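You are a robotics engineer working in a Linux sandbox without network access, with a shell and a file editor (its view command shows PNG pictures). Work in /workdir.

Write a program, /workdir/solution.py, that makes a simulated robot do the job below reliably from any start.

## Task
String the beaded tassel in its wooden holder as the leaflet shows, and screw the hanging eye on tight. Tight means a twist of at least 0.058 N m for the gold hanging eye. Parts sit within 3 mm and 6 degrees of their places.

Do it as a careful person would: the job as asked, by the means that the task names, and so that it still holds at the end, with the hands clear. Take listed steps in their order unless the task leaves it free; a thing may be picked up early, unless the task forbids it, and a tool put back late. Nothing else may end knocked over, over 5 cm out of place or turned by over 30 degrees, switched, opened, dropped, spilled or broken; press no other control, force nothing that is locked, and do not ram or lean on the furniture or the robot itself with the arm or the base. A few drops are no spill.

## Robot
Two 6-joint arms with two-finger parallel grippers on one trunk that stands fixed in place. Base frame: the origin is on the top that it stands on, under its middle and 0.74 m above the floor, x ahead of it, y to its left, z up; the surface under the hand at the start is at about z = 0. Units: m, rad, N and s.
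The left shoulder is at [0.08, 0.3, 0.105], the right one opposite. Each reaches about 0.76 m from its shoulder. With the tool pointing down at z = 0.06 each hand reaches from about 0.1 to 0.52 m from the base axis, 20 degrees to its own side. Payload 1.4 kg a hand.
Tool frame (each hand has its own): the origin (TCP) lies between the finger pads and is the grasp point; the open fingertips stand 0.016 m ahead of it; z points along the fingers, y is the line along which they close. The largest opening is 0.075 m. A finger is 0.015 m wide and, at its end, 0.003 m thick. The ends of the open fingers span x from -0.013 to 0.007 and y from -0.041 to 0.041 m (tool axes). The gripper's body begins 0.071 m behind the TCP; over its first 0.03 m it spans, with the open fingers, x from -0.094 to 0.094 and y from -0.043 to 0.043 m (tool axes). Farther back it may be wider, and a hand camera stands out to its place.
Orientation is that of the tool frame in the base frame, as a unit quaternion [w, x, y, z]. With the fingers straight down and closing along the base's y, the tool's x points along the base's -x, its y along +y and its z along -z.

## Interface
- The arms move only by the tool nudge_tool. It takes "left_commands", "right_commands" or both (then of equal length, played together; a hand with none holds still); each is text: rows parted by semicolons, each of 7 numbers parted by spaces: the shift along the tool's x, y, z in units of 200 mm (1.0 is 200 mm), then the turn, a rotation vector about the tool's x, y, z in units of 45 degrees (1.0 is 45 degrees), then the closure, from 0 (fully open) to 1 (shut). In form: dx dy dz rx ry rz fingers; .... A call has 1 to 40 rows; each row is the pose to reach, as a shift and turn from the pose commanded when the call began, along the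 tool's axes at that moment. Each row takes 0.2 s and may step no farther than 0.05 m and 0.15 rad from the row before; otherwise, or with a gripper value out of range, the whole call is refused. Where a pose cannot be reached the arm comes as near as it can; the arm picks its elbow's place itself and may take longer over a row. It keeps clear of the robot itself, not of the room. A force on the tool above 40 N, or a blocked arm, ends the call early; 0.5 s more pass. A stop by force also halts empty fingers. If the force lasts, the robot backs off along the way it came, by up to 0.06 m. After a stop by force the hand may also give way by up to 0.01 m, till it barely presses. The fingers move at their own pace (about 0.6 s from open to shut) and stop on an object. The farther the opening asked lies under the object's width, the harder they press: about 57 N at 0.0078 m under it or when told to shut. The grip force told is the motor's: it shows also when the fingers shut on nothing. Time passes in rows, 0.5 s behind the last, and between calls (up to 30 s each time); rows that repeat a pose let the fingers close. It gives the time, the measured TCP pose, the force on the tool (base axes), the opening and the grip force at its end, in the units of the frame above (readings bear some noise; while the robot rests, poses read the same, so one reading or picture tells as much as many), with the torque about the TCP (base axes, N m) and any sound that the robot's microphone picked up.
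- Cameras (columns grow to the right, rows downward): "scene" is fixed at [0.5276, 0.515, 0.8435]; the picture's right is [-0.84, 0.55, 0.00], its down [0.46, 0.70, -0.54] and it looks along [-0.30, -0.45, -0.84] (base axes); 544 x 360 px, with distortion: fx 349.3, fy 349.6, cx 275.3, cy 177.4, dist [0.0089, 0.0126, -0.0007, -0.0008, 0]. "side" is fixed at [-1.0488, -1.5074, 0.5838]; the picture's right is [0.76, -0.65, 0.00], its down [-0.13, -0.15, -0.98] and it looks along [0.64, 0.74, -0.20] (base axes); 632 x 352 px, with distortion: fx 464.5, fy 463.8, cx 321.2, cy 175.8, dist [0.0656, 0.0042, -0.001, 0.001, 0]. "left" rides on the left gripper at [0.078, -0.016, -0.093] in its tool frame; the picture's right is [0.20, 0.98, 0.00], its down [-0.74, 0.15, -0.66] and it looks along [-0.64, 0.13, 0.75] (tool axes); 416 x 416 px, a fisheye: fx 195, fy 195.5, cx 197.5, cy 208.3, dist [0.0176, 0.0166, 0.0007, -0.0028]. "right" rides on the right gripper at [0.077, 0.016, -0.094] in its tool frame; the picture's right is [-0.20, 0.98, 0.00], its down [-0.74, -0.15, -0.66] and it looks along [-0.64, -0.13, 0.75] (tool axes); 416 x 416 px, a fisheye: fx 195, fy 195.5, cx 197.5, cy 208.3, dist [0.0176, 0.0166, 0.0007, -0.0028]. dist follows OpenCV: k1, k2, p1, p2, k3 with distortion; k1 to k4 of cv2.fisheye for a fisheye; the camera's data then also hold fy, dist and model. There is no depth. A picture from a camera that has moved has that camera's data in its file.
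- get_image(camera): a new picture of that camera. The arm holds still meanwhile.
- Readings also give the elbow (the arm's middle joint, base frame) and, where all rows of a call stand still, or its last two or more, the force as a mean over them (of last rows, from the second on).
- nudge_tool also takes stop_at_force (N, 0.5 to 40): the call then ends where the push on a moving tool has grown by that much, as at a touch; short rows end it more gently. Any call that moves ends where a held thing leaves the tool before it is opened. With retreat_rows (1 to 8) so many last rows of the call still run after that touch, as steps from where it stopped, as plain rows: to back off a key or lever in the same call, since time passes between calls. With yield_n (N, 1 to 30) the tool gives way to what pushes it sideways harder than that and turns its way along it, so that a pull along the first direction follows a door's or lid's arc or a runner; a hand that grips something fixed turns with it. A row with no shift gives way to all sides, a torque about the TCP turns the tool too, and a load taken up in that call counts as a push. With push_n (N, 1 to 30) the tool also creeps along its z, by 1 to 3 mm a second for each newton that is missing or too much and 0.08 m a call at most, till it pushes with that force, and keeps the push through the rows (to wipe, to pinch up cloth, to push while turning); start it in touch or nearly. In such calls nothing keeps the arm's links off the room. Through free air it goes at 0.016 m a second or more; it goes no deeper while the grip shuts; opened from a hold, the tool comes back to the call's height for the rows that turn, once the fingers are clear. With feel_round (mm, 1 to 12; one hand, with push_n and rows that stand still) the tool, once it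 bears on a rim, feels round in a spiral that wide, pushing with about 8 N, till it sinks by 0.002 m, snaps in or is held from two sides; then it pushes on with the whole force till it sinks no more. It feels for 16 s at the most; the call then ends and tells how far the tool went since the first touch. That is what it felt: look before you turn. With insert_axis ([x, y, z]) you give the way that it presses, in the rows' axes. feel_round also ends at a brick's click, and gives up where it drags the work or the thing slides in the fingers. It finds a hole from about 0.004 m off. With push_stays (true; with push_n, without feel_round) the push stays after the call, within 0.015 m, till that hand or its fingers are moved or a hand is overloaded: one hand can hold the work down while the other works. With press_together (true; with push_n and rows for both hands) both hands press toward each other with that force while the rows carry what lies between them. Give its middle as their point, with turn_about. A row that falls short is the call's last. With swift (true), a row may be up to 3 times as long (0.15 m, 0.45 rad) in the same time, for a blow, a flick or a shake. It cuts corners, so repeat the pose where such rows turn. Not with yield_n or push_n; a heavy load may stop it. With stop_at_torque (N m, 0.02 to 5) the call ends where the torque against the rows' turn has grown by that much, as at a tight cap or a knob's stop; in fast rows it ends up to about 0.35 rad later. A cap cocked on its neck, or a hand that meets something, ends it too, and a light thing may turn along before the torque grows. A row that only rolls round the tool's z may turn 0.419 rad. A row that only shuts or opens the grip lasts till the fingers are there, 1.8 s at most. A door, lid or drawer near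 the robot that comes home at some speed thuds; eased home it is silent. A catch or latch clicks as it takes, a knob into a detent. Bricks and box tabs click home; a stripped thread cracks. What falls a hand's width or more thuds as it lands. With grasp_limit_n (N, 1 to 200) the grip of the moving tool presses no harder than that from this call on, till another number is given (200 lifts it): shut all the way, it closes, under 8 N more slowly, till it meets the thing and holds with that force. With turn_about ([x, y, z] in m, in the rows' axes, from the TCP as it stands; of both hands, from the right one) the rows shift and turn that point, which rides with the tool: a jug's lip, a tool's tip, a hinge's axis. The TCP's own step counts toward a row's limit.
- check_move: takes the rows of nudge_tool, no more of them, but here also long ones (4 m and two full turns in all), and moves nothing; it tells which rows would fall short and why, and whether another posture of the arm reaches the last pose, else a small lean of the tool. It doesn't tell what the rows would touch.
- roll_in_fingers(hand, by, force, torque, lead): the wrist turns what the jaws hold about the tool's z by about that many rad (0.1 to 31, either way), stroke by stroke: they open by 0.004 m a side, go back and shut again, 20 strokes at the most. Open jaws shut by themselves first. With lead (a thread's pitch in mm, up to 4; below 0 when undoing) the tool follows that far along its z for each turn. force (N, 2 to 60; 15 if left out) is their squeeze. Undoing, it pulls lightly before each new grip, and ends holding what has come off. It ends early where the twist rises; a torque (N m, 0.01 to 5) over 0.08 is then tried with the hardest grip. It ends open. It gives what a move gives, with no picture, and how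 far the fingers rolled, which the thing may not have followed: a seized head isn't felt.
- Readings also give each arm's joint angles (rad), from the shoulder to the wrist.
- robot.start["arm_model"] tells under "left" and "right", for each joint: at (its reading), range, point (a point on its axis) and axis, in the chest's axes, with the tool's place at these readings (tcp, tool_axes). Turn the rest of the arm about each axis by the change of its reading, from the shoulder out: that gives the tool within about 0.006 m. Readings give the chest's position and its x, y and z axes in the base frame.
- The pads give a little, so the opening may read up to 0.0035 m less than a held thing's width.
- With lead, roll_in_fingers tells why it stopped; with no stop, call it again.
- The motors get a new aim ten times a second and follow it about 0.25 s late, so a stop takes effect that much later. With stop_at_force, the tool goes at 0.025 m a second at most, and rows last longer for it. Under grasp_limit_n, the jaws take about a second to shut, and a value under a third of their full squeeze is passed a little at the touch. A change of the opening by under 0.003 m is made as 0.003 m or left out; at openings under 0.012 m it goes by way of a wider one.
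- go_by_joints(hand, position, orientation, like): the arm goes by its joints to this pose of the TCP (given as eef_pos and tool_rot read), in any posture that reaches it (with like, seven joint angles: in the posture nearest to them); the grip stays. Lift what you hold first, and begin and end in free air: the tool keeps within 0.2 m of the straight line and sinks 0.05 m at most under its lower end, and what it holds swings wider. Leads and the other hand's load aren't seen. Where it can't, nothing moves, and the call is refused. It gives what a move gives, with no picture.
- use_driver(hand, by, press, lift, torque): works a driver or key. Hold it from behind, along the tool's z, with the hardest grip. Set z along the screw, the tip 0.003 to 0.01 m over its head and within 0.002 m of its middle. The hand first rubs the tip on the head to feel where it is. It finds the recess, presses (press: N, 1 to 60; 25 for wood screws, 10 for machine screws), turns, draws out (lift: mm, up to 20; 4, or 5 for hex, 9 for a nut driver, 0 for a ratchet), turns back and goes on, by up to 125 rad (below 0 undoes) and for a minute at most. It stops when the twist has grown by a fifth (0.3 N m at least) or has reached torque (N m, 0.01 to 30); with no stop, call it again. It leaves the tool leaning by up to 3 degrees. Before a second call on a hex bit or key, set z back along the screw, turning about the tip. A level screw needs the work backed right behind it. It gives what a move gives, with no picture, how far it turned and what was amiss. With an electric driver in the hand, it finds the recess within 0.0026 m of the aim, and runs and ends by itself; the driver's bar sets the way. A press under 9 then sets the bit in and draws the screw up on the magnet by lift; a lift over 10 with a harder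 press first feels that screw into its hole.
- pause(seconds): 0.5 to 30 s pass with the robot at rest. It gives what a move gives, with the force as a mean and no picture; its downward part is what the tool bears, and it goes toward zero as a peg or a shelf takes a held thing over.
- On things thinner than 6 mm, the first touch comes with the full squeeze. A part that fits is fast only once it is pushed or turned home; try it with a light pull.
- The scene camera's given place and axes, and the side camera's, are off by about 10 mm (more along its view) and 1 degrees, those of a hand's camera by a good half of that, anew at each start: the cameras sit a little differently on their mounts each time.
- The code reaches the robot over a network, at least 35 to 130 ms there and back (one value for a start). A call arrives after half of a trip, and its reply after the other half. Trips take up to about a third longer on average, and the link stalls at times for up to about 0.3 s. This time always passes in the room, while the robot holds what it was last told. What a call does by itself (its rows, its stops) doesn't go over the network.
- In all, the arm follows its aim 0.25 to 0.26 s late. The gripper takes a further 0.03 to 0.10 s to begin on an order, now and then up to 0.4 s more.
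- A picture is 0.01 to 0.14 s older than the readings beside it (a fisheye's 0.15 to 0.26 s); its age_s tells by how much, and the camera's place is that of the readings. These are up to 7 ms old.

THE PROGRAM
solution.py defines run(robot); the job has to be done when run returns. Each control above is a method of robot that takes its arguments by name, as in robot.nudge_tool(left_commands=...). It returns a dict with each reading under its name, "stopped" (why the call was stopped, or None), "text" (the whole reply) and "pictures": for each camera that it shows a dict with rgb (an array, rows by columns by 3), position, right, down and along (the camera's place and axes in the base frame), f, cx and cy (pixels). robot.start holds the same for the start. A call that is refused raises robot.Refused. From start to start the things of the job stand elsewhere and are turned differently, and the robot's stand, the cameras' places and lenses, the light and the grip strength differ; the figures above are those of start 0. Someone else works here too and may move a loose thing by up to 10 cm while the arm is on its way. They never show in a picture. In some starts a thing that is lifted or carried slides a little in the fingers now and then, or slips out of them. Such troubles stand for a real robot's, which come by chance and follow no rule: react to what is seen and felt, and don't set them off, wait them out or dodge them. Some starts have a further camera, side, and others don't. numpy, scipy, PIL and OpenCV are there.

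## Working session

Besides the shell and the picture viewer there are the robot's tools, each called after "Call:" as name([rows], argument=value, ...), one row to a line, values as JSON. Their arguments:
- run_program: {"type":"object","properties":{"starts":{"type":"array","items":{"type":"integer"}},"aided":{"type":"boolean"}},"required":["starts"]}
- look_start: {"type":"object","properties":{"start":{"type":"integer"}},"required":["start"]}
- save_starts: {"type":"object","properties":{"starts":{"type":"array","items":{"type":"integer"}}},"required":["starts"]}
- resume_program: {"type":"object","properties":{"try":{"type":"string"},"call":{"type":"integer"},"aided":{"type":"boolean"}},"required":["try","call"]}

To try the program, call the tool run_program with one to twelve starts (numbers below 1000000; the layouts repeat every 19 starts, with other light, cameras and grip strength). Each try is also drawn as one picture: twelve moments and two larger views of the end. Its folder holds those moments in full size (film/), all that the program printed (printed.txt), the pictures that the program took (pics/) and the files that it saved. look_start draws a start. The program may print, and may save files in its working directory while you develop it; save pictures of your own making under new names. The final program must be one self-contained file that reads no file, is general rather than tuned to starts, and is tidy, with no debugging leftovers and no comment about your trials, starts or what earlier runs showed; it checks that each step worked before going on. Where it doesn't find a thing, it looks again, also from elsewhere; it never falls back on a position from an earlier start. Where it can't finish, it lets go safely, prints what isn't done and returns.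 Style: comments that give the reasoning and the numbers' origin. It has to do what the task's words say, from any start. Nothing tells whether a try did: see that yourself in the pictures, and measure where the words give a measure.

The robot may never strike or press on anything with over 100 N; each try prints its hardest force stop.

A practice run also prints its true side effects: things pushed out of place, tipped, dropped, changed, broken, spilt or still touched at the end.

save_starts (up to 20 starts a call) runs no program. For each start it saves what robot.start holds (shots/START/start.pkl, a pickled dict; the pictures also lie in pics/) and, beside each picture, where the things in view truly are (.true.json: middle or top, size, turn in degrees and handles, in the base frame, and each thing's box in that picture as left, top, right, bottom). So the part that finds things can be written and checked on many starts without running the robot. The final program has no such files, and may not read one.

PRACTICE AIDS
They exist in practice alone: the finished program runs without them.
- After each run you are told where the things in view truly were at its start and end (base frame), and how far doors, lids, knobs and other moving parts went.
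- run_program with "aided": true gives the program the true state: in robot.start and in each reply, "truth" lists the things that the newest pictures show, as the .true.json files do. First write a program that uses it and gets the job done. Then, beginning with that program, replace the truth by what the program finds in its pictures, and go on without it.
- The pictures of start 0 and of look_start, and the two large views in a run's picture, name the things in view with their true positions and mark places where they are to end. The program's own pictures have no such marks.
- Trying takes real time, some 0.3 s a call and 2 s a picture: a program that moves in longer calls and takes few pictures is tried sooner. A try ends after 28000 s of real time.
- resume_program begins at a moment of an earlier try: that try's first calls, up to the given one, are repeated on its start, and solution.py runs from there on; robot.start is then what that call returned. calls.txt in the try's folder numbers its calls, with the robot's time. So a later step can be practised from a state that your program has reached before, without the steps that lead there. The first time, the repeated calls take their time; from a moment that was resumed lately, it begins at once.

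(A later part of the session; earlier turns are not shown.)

```bash
cd /workdir; cut -c1-200 runs/012_start0/printed.txt | head -70
```

```text
red tassel skirt left cost 0.08 heading 10 lean 20
  seen-map [-0.45 -0.33  0.  ]
  miss [ 0.25 -0.37 -2.18]
  seen-map [-0.16  0.15  0.  ]
  miss [ 0.82  0.53 -0.27]
  gap 3.5 18.0 [ 33.12   0.52 113.64]
  in hand 3.5 0.8702290076335878 0.6683673469387755 [ 34.54  -0.16 108.39] [-2.03 -0.88] TRUE [0.459, 0.393, 0.157] tilt 0 yaw 91.0
  watcher 50.0 50.0 0.11 0.9999482380782205 -0.7677880214234978
True
    [46] l load 0.75/0.62 [-0.75  0.42] fixed 0.99/0.85 [1.08 0.23] d [  3.21  -1.97 -14.77] tip [318.34  54.98  42.89]
    [47] r load 0.96/0.71 [3.89 3.23] fixed 0.76/1.00 [-0.65 -0.01] d [  3.13   1.17 -11.21] tip [321.34  54.23  42.97]
   way [  1.2   -0.52 -10.82] tilt [-0.    0.31] [-0.23  0.19] TRUE [0.315, 0.05, 0.152] tilt 1 yaw 41.0 TRUE [0.315, 0.05, 0.152] tilt 1 yaw 41.0
   moved [ 0.93 -0.11  1.83]
    [53] l load 0.83/0.61 [-1.05  0.19] fixed 1.00/0.84 [0.62 0.32] d [  2.13  -1.2  -12.37] tip [319.24  55.51  42.67]
    [54] r load 0.96/0.72 [3.94 3.45] fixed 0.76/1.00 [-0.58 -0.13] d [ 2.39  2.83 -8.45] tip [321.61  54.45  42.83]
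   way [-0.1   0.65 -7.93] tilt [-0.33  0.11] [-0.25  0.07] TRUE [0.316, 0.048, 0.149] tilt 1 yaw 36.0 TRUE [0.316, 0.048, 0.149] tilt 1 yaw 36.0
   lowered 18 [ 0.34  0.04 -0.54] [ 3.2 -1.5  1. ]
    [56] l load 0.68/0.62 [ 0.16 -1.25] fixed 1.00/0.87 [0.89 0.32] d [ 3.8  -3.09  7.36] tip [320.48  55.31  43.19]
    [57] r load 0.77/0.75 [-0.86 -0.8 ] fixed 0.86/0.87 [-0.52 -0.02] d [ 0.58  1.35 12.58] tip [320.    53.04  43.63]
   way [-0.73  0.19 12.8 ] tilt [-0.63 -0.66] [-0.06  0.23] TRUE [0.316, 0.048, 0.131] tilt 1 yaw 36.0 TRUE [0.316, 0.048, 0.131] tilt 1 yaw 36.0
   lowered 28 [-1.03  1.15  4.4 ] [ 2.  -1.3  3.6]
    [59] l load 0.70/0.62 [-0.73 -0.36] fixed 1.00/0.85 [0.56 0.3 ] d [ 4.2  -3.03 29.64] tip [320.4   55.53  43.19]
    [60] r load 0.66/0.74 [0.48 0.61] fixed 0.85/0.88 [-0.54  0.01] d [ 0.95  0.02 34.93] tip [319.92  53.13  43.59]
   way [ 0.52 -0.39 34.95] tilt [-0.62 -0.36] [-0.15  0.21] TRUE [0.315, 0.049, 0.107] tilt 1 yaw 36.0 TRUE [0.315, 0.049, 0.107] tilt 1 yaw 36.0
TRUE [0.316, 0.051, 0.107] tilt 0 yaw 36.0
gold bell cap left cost 0.11 heading -70 lean 25
  seen-map [-0.14  0.36  0.  ]
  miss [-0.61  3.1  -4.46]
  seen-map [-0.66  0.22  0.  ]
  miss [0.44 1.66 2.78]
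  gap 38.8 14.9 [-0.26  2.36 13.73]
  in hand 38.8 0.7611940298507462 0.8271604938271605 [-1.48  0.43 14.72] [ 1.68 -3.09] TRUE [0.209, -0.207, 0.051] tilt 0 yaw -32.0
  watcher 50.0 59.99999999999999 0.11 0.9999988889954807 -0.5833766362884263
  watcher 50.0 40.0 0.14 0.9999988889954807 -0.4759975133398665
  watcher 40.0 59.99999999999999 0.11 0.9845478119554479 -0.4674068246832632
  watcher 50.0 50.0 0.14 0.9999988889954807 -0.4597247509429626
True
    [82] l load 0.77/0.81 [ 2.56 -0.17] fixed 0.95/0.93 [0.77 0.21] d [  5.2    4.53 -10.34] tip [322.48  56.31 202.96]
    [83] r load 0.00/0.00 [0.13 0.08] fixed 0.00/0.00 [0. 0.] d [  2.63  -1.15 -11.88] tip [318.84  54.51 203.  ]
   way [  5.55   4.31 -11.34] tilt [ 2.41 -0.13] [0.53 0.32] TRUE [0.311, 0.046, 0.224] tilt 0 yaw -2.0 TRUE [0.316, 0.051, 0.107] tilt 0 yaw 36.0
   moved [ 0.14  0.19 -0.36]
    [86] l load 0.71/0.80 [ 2.17 -1.38] fixed 0.99/0.87 [0.68 0.34] d [-0.65 -0.68 -2.03] tip [321.9   56.15 202.97]
    [87] r load 0.00/0.00 [-0.14 -0.11] fixed 0.00/0.00 [0. 0.] d [-3.07 -5.65 -3.18] tip [318.84  54.51 203.  ]
   way [-0.35 -0.9  -2.81] tilt [ 2.   -1.25] [0.51 0.41] TRUE [0.318, 0.051, 0.216] tilt 0 yaw -3.0 TRUE [0.316, 0.051, 0.107] tilt 0 yaw 36.0
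   moved [ 0.48 -1.59 -3.24]
    [92] l load 0.74/0.84 [ 3.97 -1.92] fixed 0.91/0.85 [0.66 0.2 ] d [-0.06 -0.06  0.27] tip [321.7   55.27 202.98]
    [93] r load 0.00/0.00 [0.59 0.07] fixed 0.00/0.00 [0. 0.] d [-3.2  -3.17 -0.14] tip [318.84  54.51 203.  ]
   way [-0.53  0.22 -0.  ] tilt [ 3.76 -1.74] [0.46 0.29] TRUE [0.318, 0.049, 0.212] tilt 0 yaw -1.0 TRUE [0.317, 0.05, 0.107] tilt 0 yaw 36.0
   moved [ 0.11 -0.27  0.7 ]
    [98] l load 0.63/0.83 [ 4.06 -2.58] fixed 0.95/0.88 [0.79 0.34] d [ 0.68 -0.08 -3.58] tip [321.92  55.48 202.97]
    [99] r load 0.00/0.00 [0.79 0.11] fixed 0.00/0.00 [0. 0.] d [-2.78 -3.11 -3.83] tip [318.84  54.51 203.  ]
   way [ 0.05  0.28 -3.77] tilt [ 3.85 -2.33] [0.58 0.43] TRUE [0.318, 0.049, 0.216] tilt 1 yaw -1.0 TRUE [0.316, 0.051, 0.107] tilt 0 yaw 36.0
   lowered 10 [ 0.65 -0.04 -0.01] [ 2.1 -1.2  1.8]
    [101] l load 0.77/0.81 [ 3.53 -0.89] fixed 0.95/0.81 [0.78 0.16] d [-0.91  0.49  7.01] tip [322.12  55.06 202.97]
    [102] r load 0.00/0.00 [0.92 0.05] fixed 0.00/0.00 [0. 0.] d [-3.38 -3.1   5.96] tip [318.84  54.51 203.  ]
   way [-0.97  0.51  6.4 ] tilt [ 3.37 -0.79] [0.53 0.28] TRUE [0.318, 0.048, 0.206] tilt 1 yaw -1.0 TRUE [0.317, 0.05, 0.107] tilt 1 yaw 36.0
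   lowered 54 [ 0.57 -0.17 -0.03] [ 1.  -2.4  1.7]
    [104] l load 0.72/0.83 [ 4.06 -1.71] fixed 0.83/0.72 [ 2.89 -1.05] d [ 7.2  -4.   59.67] tip [329.79  51.14 202.61]
    [105] r load 0.00/0.00 [0.84 0.11] fixed 0.00/0.00 [0. 0.] d [-3.97 -2.9  59.58] tip [318.84  54.51 203.  ]
   way [ 2.55 -1.2  59.75] tilt [ 3.87 -1.56] [ 1.72 -0.37] TRUE [0.318, 0.048, 0.153] tilt 1 yaw -1.0 TRUE [0.317, 0.049, 0.107] tilt 1 yaw 36.0
TRUE [0.316, 0.05, 0.094] tilt 0 yaw 4.0 TRUE [0.317, 0.05, 0.107] tilt 0 yaw 36.0
red cord mould right cost 0.22 heading 10 lean 30
  seen-map [ 0.45  0.01 -0.  ]
  miss [-0.02 -2.56  0.35]
  seen-map [ 0.48 -0.43 -0.  ]
  miss [ 0.53 -2.35 -0.32]
  gap 35.2 12.5 [-0.78  1.56 11.18]
  in hand 35.2 0.984375 0.7441860465116279 [-0.06  0.34 10.55] [4.71 0.07] TRUE [0.361, -0.241, 0.054] tilt 1 yaw 19.0
  watcher -40.0 59.99999999999999 0.11 0.9999723765060238 -0.5774522847514535
True
```

```bash
cd /workdir; ls -la dev; wc -l dev/p*.py; ls runs
```

```text
total 7148
drwxr-xr-x 2 agent agent    4096 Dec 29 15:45 .
drwxr-xr-x 9 agent agent    4096 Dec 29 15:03 ..
-rw-r--r-- 1 agent agent    1903 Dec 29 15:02 base0.py
-rw-r--r-- 1 agent agent    3935 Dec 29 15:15 cam.py
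-rw-r--r-- 1 agent agent    2190 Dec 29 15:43 dbg.py
-rw-r--r-- 1 agent agent    2571 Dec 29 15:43 dv.py
-rw-r--r-- 1 agent agent     784 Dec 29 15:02 e1.py
-rw-r--r-- 1 agent agent    1659 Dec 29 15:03 e2.py
-rw-r--r-- 1 agent agent    2215 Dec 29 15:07 e3.py
-rw-r--r-- 1 agent agent    1051 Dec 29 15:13 e4.py
-rw-r--r-- 1 agent agent    2722 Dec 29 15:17 e5.py
-rw-r--r-- 1 agent agent    2063 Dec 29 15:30 e6.py
-rw-r--r-- 1 agent agent     602 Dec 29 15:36 e7.py
-rw-r--r-- 1 agent agent     163 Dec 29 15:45 e8.py
-rw-r--r-- 1 agent agent    3104 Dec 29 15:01 kin.py
-rwxr-xr-x 1 agent agent      93 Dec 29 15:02 mk.sh
-rw-r--r-- 1 agent agent 2365745 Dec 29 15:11 obs_005_start10.pkl
-rw-r--r-- 1 agent agent 2368258 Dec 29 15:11 obs_005_start29.pkl
-rw-r--r-- 1 agent agent 2367413 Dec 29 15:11 obs_005_start48.pkl
-rw-r--r-- 1 agent agent    5451 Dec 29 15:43 p1_geom.py
-rw-r--r-- 1 agent agent   11246 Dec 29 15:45 p2_view.py
-rw-r--r-- 1 agent agent    2494 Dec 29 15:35 p3_things.py
-rw-r--r-- 1 agent agent   12315 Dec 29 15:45 p4_hand.py
-rw-r--r-- 1 agent agent   11238 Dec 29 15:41 p5_scene.py
-rw-r--r-- 1 agent agent    5476 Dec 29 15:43 p6_plan.py
-rw-r--r-- 1 agent agent   13455 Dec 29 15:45 p7_job.py
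-rw-r--r-- 1 agent agent    2290 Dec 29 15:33 shapefit.py
-rw-r--r-- 1 agent agent     824 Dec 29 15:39 t_a.py
-rw-r--r-- 1 agent agent    4765 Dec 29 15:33 t_b.py
-rw-r--r-- 1 agent agent    3474 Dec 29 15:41 t_c.py
-rw-r--r-- 1 agent agent    2494 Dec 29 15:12 t_cal.py
-rw-r--r-- 1 agent agent    1627 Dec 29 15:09 t_col.py
-rw-r--r-- 1 agent agent    2329 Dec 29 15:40 t_d.py
-rw-r--r-- 1 agent agent    2822 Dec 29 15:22 t_fing.py
-rw-r--r-- 1 agent agent     743 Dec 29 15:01 t_holder.py
-rw-r--r-- 1 agent agent     592 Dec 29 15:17 t_k2.py
-rw-r--r-- 1 agent agent     787 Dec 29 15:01 t_kin.py
-rw-r--r-- 1 agent agent     727 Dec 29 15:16 t_kp.py
-rw-r--r-- 1 agent agent    1208 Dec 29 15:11 t_obs.py
-rw-r--r-- 1 agent agent    1403 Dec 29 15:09 t_pose.py
-rw-r--r-- 1 agent agent    1890 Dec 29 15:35 t_survey.py
-rw-r--r-- 1 agent agent    3695 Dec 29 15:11 vis0.py
  134 dev/p1_geom.py
  220 dev/p2_view.py
   51 dev/p3_things.py
  230 dev/p4_hand.py
  217 dev/p5_scene.py
   97 dev/p6_plan.py
  251 dev/p7_job.py
 1200 total
002_start7
003_start4
004_start4
005_start10
005_start29
005_start48
006_start10
006_start29
007_start10
007_start67
008_start0
009_start0
010_start0
010_start10
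010_start12
011_start0
012_start0
```

```bash
cd /workdir/dev; cat p1_geom.py p2_view.py p3_things.py
```

```text
import functools
import itertools
import math
from dataclasses import dataclass, field

import cv2
import numpy as np
from scipy.sparse.csgraph import dijkstra
from scipy.spatial import ConvexHull
from scipy.spatial.transform import Rotation

X, Y, UP = np.eye(3)
MM = 0.001
DEG = math.pi / 180


# ---------------------------------------------------------------- geometry

def unit(v):
    v = np.asarray(v, float)
    return v / np.maximum(np.linalg.norm(v, axis=-1, keepdims=True), 1e-12)


def length(v):
    return np.linalg.norm(v, axis=-1)


def turn(vector):
    """Rotation matrices of rotation vectors."""
    vector = np.asarray(vector, float)
    return Rotation.from_rotvec(vector.reshape(-1, 3)).as_matrix().reshape(vector.shape + (3,))


def about(axis, angle):
    return turn(np.multiply.outer(angle, axis))


def turn_vector(matrix):
    return Rotation.from_matrix(matrix).as_rotvec()


def turn_onto(a, b):
    """The shortest rotation that takes direction a to direction b."""
    axis = np.cross(a, b)
    return turn(unit(axis) * math.atan2(length(axis), np.dot(a, b)))


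def apply(matrix, vector):
    return np.einsum("...ij,...j->...i", matrix, vector)


def wrap(angle):
    return (angle + math.pi) % (2 * math.pi) - math.pi


def bearing(v):
    return np.arctan2(v[..., 1], v[..., 0])


def level(heading):
    return np.stack([np.cos(heading), np.sin(heading), np.zeros_like(heading)], -1)


def tool_axes(heading, lean):
    """Fingers down, then leaned to point toward the heading. The jaws close level and the camera is behind."""
    return about(UP, heading) @ about(-Y, lean) @ np.diag([-1.0, 1.0, -1.0])


class Kinematics:
    """One arm in closed form: a base turn, three pitch joints in one plane, a side swing and a roll."""
    JOINTS = [0, 1, 3, 4, 5, 6]  # the third of the seven readings belongs to no joint

    def __init__(self, model, chest):
        at, point, axis = (np.array(model[key]) for key in ("at", "point", "axis"))
        point = point + chest
        wrist = point[6] + axis[6] * ((point[5] - point[6]) @ axis[6])
        self.tcp, self.axes = np.array(model["tcp"]) + chest, np.array(model["tool_axes"]).T
        self.range = np.array(model["range"])[self.JOINTS]
        self.side = np.sign(axis[0][2])
        self.base = np.array([*point[0][:2], point[1][2]])
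        self.offset = length(point[1] - self.base)
        self.upper, self.fore = length(point[3] - point[1]), length(point[4] - point[3])
        self.crank = at[1] + at[3] - math.acos((point[4] - point[3])[2] / self.fore)
        self.link = length(wrist - point[4])
        self.hand = (self.tcp - wrist) @ self.axes

    def chain(self, q):
        """Shoulder, elbow, forearm's end, wrist and TCP, and the tool's axes."""
        yaw, pitch = self.side * q[..., 0], q[..., 1] + q[..., 2] + q[..., 3]
        out = level(yaw)
        points = [self.base + self.offset * out]
        for size, angle in ((self.upper, q[..., 1]), (self.fore, q[..., 1] + q[..., 2] - self.crank),
                            (self.link, pitch)):
            points.append(points[-1] + size * (np.sin(angle)[..., None] * out + np.cos(angle)[..., None] * UP))
        axes = (about(UP, yaw) @ about(Y, pitch) @ about(X, self.side * (q[..., 4] - math.pi / 2))
                @ about(UP, self.side * q[..., 5]))
        return np.stack(points + [points[-1] + axes @ self.hand], -2), axes

    def forward(self, q):
        points, axes = self.chain(q)
        return points[..., -1, :], axes

    def inverse(self, tcp, axes):
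        """Joint angles with the elbow up; the elbow's is NaN where the arm is too short."""
        wrist = tcp - axes @ self.hand - self.base
        yaw = bearing(wrist)
        local = about(-UP, yaw) @ axes
        x, z = local[..., 0], local[..., 2]
        pitch = np.arctan2(z[..., 0], z[..., 2]) % (2 * math.pi)
        out = length(wrist[..., :2]) - self.offset - self.link * np.sin(pitch)
        up = wrist[..., 2] - self.link * np.cos(pitch)
        cos = (out ** 2 + up ** 2 - self.upper ** 2 - self.fore ** 2) / (2 * self.upper * self.fore)
        bend = np.arccos(np.clip(cos, -1, 1))
        lift = np.arctan2(out, up) - np.arctan2(self.fore * np.sin(bend), self.upper + self.fore * np.cos(bend))
        elbow = np.where(abs(cos) <= 1, bend + self.crank, np.nan)
        unrolled = np.stack([np.cos(pitch), 0 * pitch, -np.sin(pitch)], -1)
        roll = np.arctan2((np.cross(unrolled, x) * z).sum(-1), (unrolled * x).sum(-1))
        swing = math.pi / 2 - self.side * np.arcsin(np.clip(z[..., 1], -1, 1))
        return np.stack([self.side * yaw, lift, elbow, pitch - lift - elbow, swing, self.side * roll], -1)

    def slack(self, q):
        """The least room (rad) to a joint's limit, or to an elbow within 0.35 rad of straight."""
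        room = np.minimum(q - self.range[:, 0], self.range[:, 1] - q).min(-1)
        return np.nan_to_num(np.minimum(room, q[..., 2] - self.crank - 0.35), nan=-1.0)

    def jacobian(self, q, point):
        """Shift and turn, per radian of each joint, of a point given in the tool's axes."""
        tcp, axes = self.forward(q[..., None, :] + 1e-5 * np.eye(7, 6))
        spot = tcp + axes @ point
        spin = (axes[..., :6, :, :] - axes[..., 6:, :, :]) @ np.swapaxes(axes[..., 6:, :, :], -1, -2)
        rows = np.concatenate([spot[..., :6, :] - spot[..., 6:, :], spin[..., [2, 0, 1], [1, 2, 0]]], -1)
        return np.swapaxes(rows, -1, -2) / 1e-5


# ---------------------------------------------------------------- pictures

# Weights on red, green and blue, each taken relative to the table's. Those of the four hues add up to zero,
# so shadows, paper and the grey fingers vanish in them.
TINTS = {"gold": (0.5, 0.5, -1), "red": (1, -0.5, -0.5), "green": (-1, 1, 0), "wood": (1, 0, -1),
         "white": (1 / 3, 1 / 3, 1 / 3), "black": (-1 / 3, -1 / 3, -1 / 3)}
LENS_CIRCLE = 222  # px from the middle of a fisheye picture; it is black farther out


class Piece:
    """A convex piece of a thing: the hull of some points. An edge between two `cut` points is no real edge."""

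    def __init__(self, points, tint=None, cut=None):
        self.points, self.tint = np.asarray(points, float), tint
        self.cut = np.zeros(len(self.points), bool) if cut is None else np.asarray(cut)

    def faces(self):
        return np.unique(ConvexHull(self.points).equations.round(6), axis=0)

    def distance(self, points):
        """The distance from the piece, or a little less; below zero inside."""
        return (points @ self.faces[:, :3].T + self.faces[:, 3]).max(-1)

    def blocks(self, eye, points, margin):
        """Whether the lines of sight to the points pass within the margin of the piece."""
        start = self.faces[:, :3] @ eye + self.faces[:, 3] - margin
        rate = (points - eye) @ self.faces[:, :3].T
        cross = -start / np.where(abs(rate) < 1e-12, 1e-12, rate)
        return np.where(rate < 0, cross, 0).max(-1) < np.minimum(np.where(rate < 0, 1, cross).min(-1), 1)


def revolve(profile, tint=None, count=48):
    """A turned piece from its (radius, height) pairs in mm."""
    ring = level(np.arange(count) * 2 * math.pi / count)
    return Piece(np.concatenate([(radius * ring + height * UP) * MM for radius, height in profile]), tint)


def block(*layers, tint=None):
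    """A piece through rectangles (z, x from, x to, y from, y to) in mm."""
    return Piece([[x * MM, y * MM, z * MM] for z, *span in layers for x in span[:2] for y in span[2:]], tint)


@dataclass
class Pose:
    at: np.ndarray
    axes: np.ndarray = field(default_factory=lambda: np.eye(3))

    def __call__(self, points):
        return np.asarray(points) @ self.axes.T + self.at

    def __matmul__(self, other):
        return Pose(self(other.at), self.axes @ other.axes)

    def local(self, points):
        return (points - self.at) @ self.axes

    def inverse(self):
        return Pose(-self.at @ self.axes, self.axes.T)

    def shifted(self, shift):
        return Pose(self.at + shift, self.axes)


@dataclass
class Fit:
    pose: Pose
    support: float  # the share of the visible outline that lies on an edge in the picture
    seen: float  # the share of the outline that is not hidden
    spread: np.ndarray  # covariance of the shift and the turn

    def spread_at(self, point):
        rates = np.hstack([np.eye(3), np.cross(np.eye(3), self.pose.axes @ point).T])
        return rates @ self.spread @ rates.T


class View:
    """A picture with its camera. Colours are relative to the table's, which cancels light and colour cast."""

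    def __init__(self, picture):
        axes = np.array([picture["right"], picture["down"], picture["along"]]).T
        self.camera = Pose(np.array(picture["position"], float), Rotation.from_matrix(axes).as_matrix())
        self.focal = np.array([picture["f"], picture.get("fy", picture["f"])])
        self.middle = np.array([picture["cx"], picture["cy"]])
        self.fisheye = picture.get("model") == "fisheye"
        self.terms = np.array(picture.get("dist", (0, 0)))[:4 if self.fisheye else 2]
        self.blockers = []  # (pose, pieces) of the hands
        rgb = picture["rgb"].astype(np.float32)
        self.size = np.array(rgb.shape[1::-1])
        self.image = rgb / self.table_colour(rgb)

    def table_colour(self, rgb):
        # The middle of the table is in front of the leaflet and short of the next bench at every stand.
        pixels = np.mgrid[0:self.size[0]:4, 0:self.size[1] // (2 if self.fisheye else 1):4].reshape(2, -1).T
        spots, colours = self.on_level(pixels, 0.0), rgb[pixels[:, 1], pixels[:, 0]]
        lit = self.inside(pixels) & (colours.min(1) > 45)
        table = lit & (abs(spots[:, 0] - 0.22) < 0.22) & (abs(spots[:, 1]) < 0.42)
        return np.median(colours[table if table.sum() > 100 else lit], axis=0)

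    def stretch(self, radius):
        return 1 + sum(term * radius ** (2 * k + 2) for k, term in enumerate(self.terms))

    def project(self, points):
        local = self.camera.local(points)
        side = np.maximum(length(local[..., :2]), 1e-12)
        angle = np.minimum(np.arctan2(side, local[..., 2]), 1.5)
        radius = angle if self.fisheye else np.tan(angle)
        return local[..., :2] * (radius * self.stretch(radius) / side)[..., None] * self.focal + self.middle

    def rays(self, pixels):
        flat = (pixels - self.middle) / self.focal
        radius = length(flat)
        for _ in range(5):
            radius = length(flat) / self.stretch(radius)
        angle = (radius if self.fisheye else np.arctan(radius))[..., None]
        return np.concatenate([unit(flat) * np.sin(angle), np.cos(angle)], -1) @ self.camera.axes.T

    def on_level(self, pixels, height):
        rays = self.rays(pixels)
        return self.camera.at + rays * ((height - self.camera.at[2]) / np.minimum(rays[..., 2:], -1e-3))

    def inside(self, pixels):
        framed = ((pixels > 2) & (pixels < self.size - 3)).all(-1)
        return framed & (length(pixels - self.middle) < LENS_CIRCLE) if self.fisheye else framed

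    def visible(self, points, margin=1.0 * MM):
        clear = self.inside(self.project(points))
        for pose, pieces in self.blockers:
            for piece in pieces:
                clear &= ~piece.blocks(pose.local(self.camera.at), pose.local(points), margin)
        return clear

    def tint(self, name):
        return self.image @ np.float32(TINTS[name])

    def sample(self, plane, pixels):
        grid = np.float32(pixels).reshape(len(pixels), -1, 2)
        values = cv2.remap(plane, grid, None, cv2.INTER_CUBIC, borderMode=cv2.BORDER_REPLICATE)
        return values.reshape(pixels.shape[:-1] + plane.shape[2:])

    def outline(self, shape, pose):
        """Points on a thing's outline (in its own frame), their outward normals in the picture and their tints."""
        sight = unit(pose(np.mean([piece.points.mean(0) for piece in shape], 0)) - self.camera.at)
        frame = turn_onto(UP, sight)

        def flatten(points):
            local = (pose(points) - self.camera.at) @ frame
            return local[:, :2] / np.maximum(local[:, 2:], 1e-3) * self.focal[0]

        flats = [flatten(piece.points) for piece in shape]
        hulls = [cv2.convexHull(np.float32(flat), returnPoints=False).ravel() for flat in flats]
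        points, along, tints = [], [], []
        for piece, flat, hull in zip(shape, flats, hulls):
            ring = np.append(hull, hull[0])
            run = np.append(0, np.cumsum(length(np.diff(flat[ring], axis=0))))
            count = int(np.clip(run[-1] / 2, 24, 140))  # a point every second pixel
            steps = (np.arange(count) + 0.5) * run[-1] / count
            k = np.searchsorted(run, steps) - 1
            edge = piece.points[ring[k + 1]] - piece.points[ring[k]]
            spots = piece.points[ring[k]] + edge * ((steps - run[k]) / (run[k + 1] - run[k]))[:, None]
            keep = ~(piece.cut[ring[k]] & piece.cut[ring[k + 1]]) & (piece.tint is not None)
            for other, other_flat, other_hull in zip(shape, flats, hulls):
                if other is not piece:
                    corners = other_flat[other_hull]
                    inward = unit(np.roll(corners, -1, 0) - corners)[:, ::-1] * (-1, 1)
                    keep &= ((flatten(spots)[:, None] - corners) * inward).sum(-1).min(1) < -1
            points.append(spots[keep])
            along.append(unit(edge[keep]))
            tints += [piece.tint] * keep.sum()
        points = np.concatenate(points)
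        step = unit(self.project(pose(points + 1e-4 * np.concatenate(along))) - self.project(pose(points)))
        return points, step[:, ::-1] * (1, -1), np.array(tints)

    def edges(self, plane, pixels, normals, reach):
        """How far along each normal the steepest fall of the plane lies (px), and how steep it is."""
        steps = np.arange(-reach - 1, reach + 1.01, 0.5)
        lines = pixels[:, None] + steps[:, None] * normals[:, None]
        beside = normals[:, None, ::-1] * (0.8, -0.8)
        profile = sum(self.sample(plane, lines + k * beside) for k in (-1, 0, 1)) / 3
        fall = profile[:, :-4] - profile[:, 4:]
        top = fall[:, 1:-1].argmax(1) + 1
        before, peak, after = (fall[np.arange(len(fall)), top + k] for k in (-1, 0, 1))
        real = (peak > before) & (peak > after) & (peak > 0)
        offset = steps[top + 2] + 0.25 * (before - after) / np.where(real, before - 2 * peak + after, -1)
        return offset, np.where(real, peak, 0)

    def fit(self, shape, guess, shift, tilt, reaches=(5, 3, 2, 2)):
        """Lay a thing's outline on the picture's edges. shift and tilt: how far the guess may be off, per axis."""
        # A seventh unknown lets blur widen or narrow the whole outline by a fifth of a pixel or so.
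        prior = np.diag(np.concatenate([np.ones(3) * shift, np.ones(3) * tilt, [0.2]]) ** -2.0)
        planes = {piece.tint: self.tint(piece.tint) for piece in shape if piece.tint}
        pose, total = guess, np.zeros(7)
        for reach in reaches:
            points, normals, tints = self.outline(shape, pose)
            clear = self.visible(pose(points))
            if clear.sum() < 6:
                return Fit(guess, 0.0, 0.0, np.linalg.inv(prior)[:6, :6])
            spots, normals, tints = pose(points[clear]), normals[clear], tints[clear]
            pixels = self.project(spots)
            offset, firm = np.zeros(len(spots)), np.zeros(len(spots))
            for name in set(tints):
                own = tints == name
                offset[own], steep = self.edges(planes[name], pixels[own], normals[own], reach)
                firm[own] = steep > max(0.3 * np.percentile(steep, 75), 0.03)
            slide = np.stack([((self.project(spots + 1e-5 * e) - pixels) * normals).sum(1) / 1e-5
                              for e in np.eye(3)], -1)
            rates = np.column_stack([slide, np.cross(spots - pose.at, slide), np.ones(len(spots))])
            offset -= total[6]
            step = np.zeros(7)
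            for scale in (reach, reach / 2, 0.8, 0.5, 0.5):
                # Neighbouring points share their noise, so each counts as good to half a pixel only.
                weight = firm / (1 + ((offset - rates @ step) / scale) ** 2) / 0.5 ** 2
                knowledge = rates.T * weight @ rates + prior
                step = np.linalg.solve(knowledge, rates.T * weight @ offset - prior @ total)
            total += step
            pose = Pose(guess.at + total[:3], turn(total[3:6]) @ guess.axes)
        support = (firm * (abs(offset - rates @ step) < 0.8)).mean()
        return Fit(pose, support, clear.mean(), np.linalg.inv(knowledge)[:6, :6])


# ---------------------------------------------------------------- the parts

@dataclass(eq=False)
class Kind:
    """A sort of part. Its z is the axis of the finished tassel, and its origin lies `height` above the table."""
    name: str
    tint: str
    radius: float
    height: float
    shape: list
    balls: list  # (x, y, z, radius) in mm: what the arms keep away from


def bead(name, tint, diameter, height, top, power=3):
    """A barrel whose ends have `top` times its diameter."""
    along = np.sin(np.linspace(-1, 1, 13) * math.pi / 2)
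    profile = zip(diameter / 2 * (1 - (1 - top) * abs(along) ** power), height / 2 * along)
    return Kind(name, tint, diameter / 2 * MM, height / 2 * MM, [revolve(profile, tint)], [(0, 0, 0, diameter / 2)])


def hoop(radius, wire, height):
    """An upright ring in the x-z plane."""
    tube = revolve([(radius + wire * math.cos(a), wire * math.sin(a)) for a in np.arange(8) * math.pi / 4], count=32)
    return Piece(tube.points[:, [0, 2, 1]] + height * MM * UP, "gold")


CAP = bead("gold bell cap", "gold", 38.8, 16, 0.85)
MOULD = bead("red cord mould", "red", 36.4, 24, 0.67)
SPACER = bead("gold spacer ring", "gold", 23, 9, 0.88, power=8)
GREEN = bead("green bead", "green", 27.8, 21, 0.71)
WHITE = bead("white bead", "white", 23.2, 18, 0.75)
BLACK = bead("black bead", "black", 19, 15, 0.79)
BEADS = [CAP, MOULD, SPACER, GREEN, SPACER, WHITE, BLACK]  # the leaflet's steps 3 to 9

EYE = Kind("gold hanging eye", "gold", 9.3 * MM, 9.3 * MM,
           [revolve([(8.7, -6.2), (9.3, -5.6), (9.3, 4.7), (8.6, 6.2)], "gold"), hoop(8.4, 1.7, 14.2)],
           [(0, 0, 0, 11), (0, 0, 14, 10)])
ROD_TIP = 158 * MM  # above the skirt's origin
ROD = revolve([(2, 39), (2, 158)], "gold", count=16)
SKIRT = Kind("red tassel skirt", "red", 18 * MM, 40 * MM,
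             [revolve([(17, -40), (17.5, -36), (17, -10), (15.5, 5), (12, 14)], "red"),
              revolve([(11.7, 14), (11.7, 24)]),
              revolve([(11.7, 24), (15, 28), (16, 34), (15, 39)], "red"), ROD],
             [(0, 0, z, 20) for z in (-25, 0, 25)] + [(0, 0, z, 5) for z in range(48, 160, 10)])
HOLDER = Kind("wooden holder", "wood", 26 * MM, 15 * MM,
              [block((-15, -35, 35, -50, 50), (-10, -35, 35, -50, 50), tint="wood"),
               revolve([(26, -10), (26, 25), (25, 26)], "wood")],
              [(0, 0, 8, 32)] + [(x, y, -25, 22) for x in (-20, 20) for y in (-35, 0, 35)])
KINDS = [HOLDER, SKIRT, CAP, MOULD, SPACER, GREEN, WHITE, BLACK, EYE]
```

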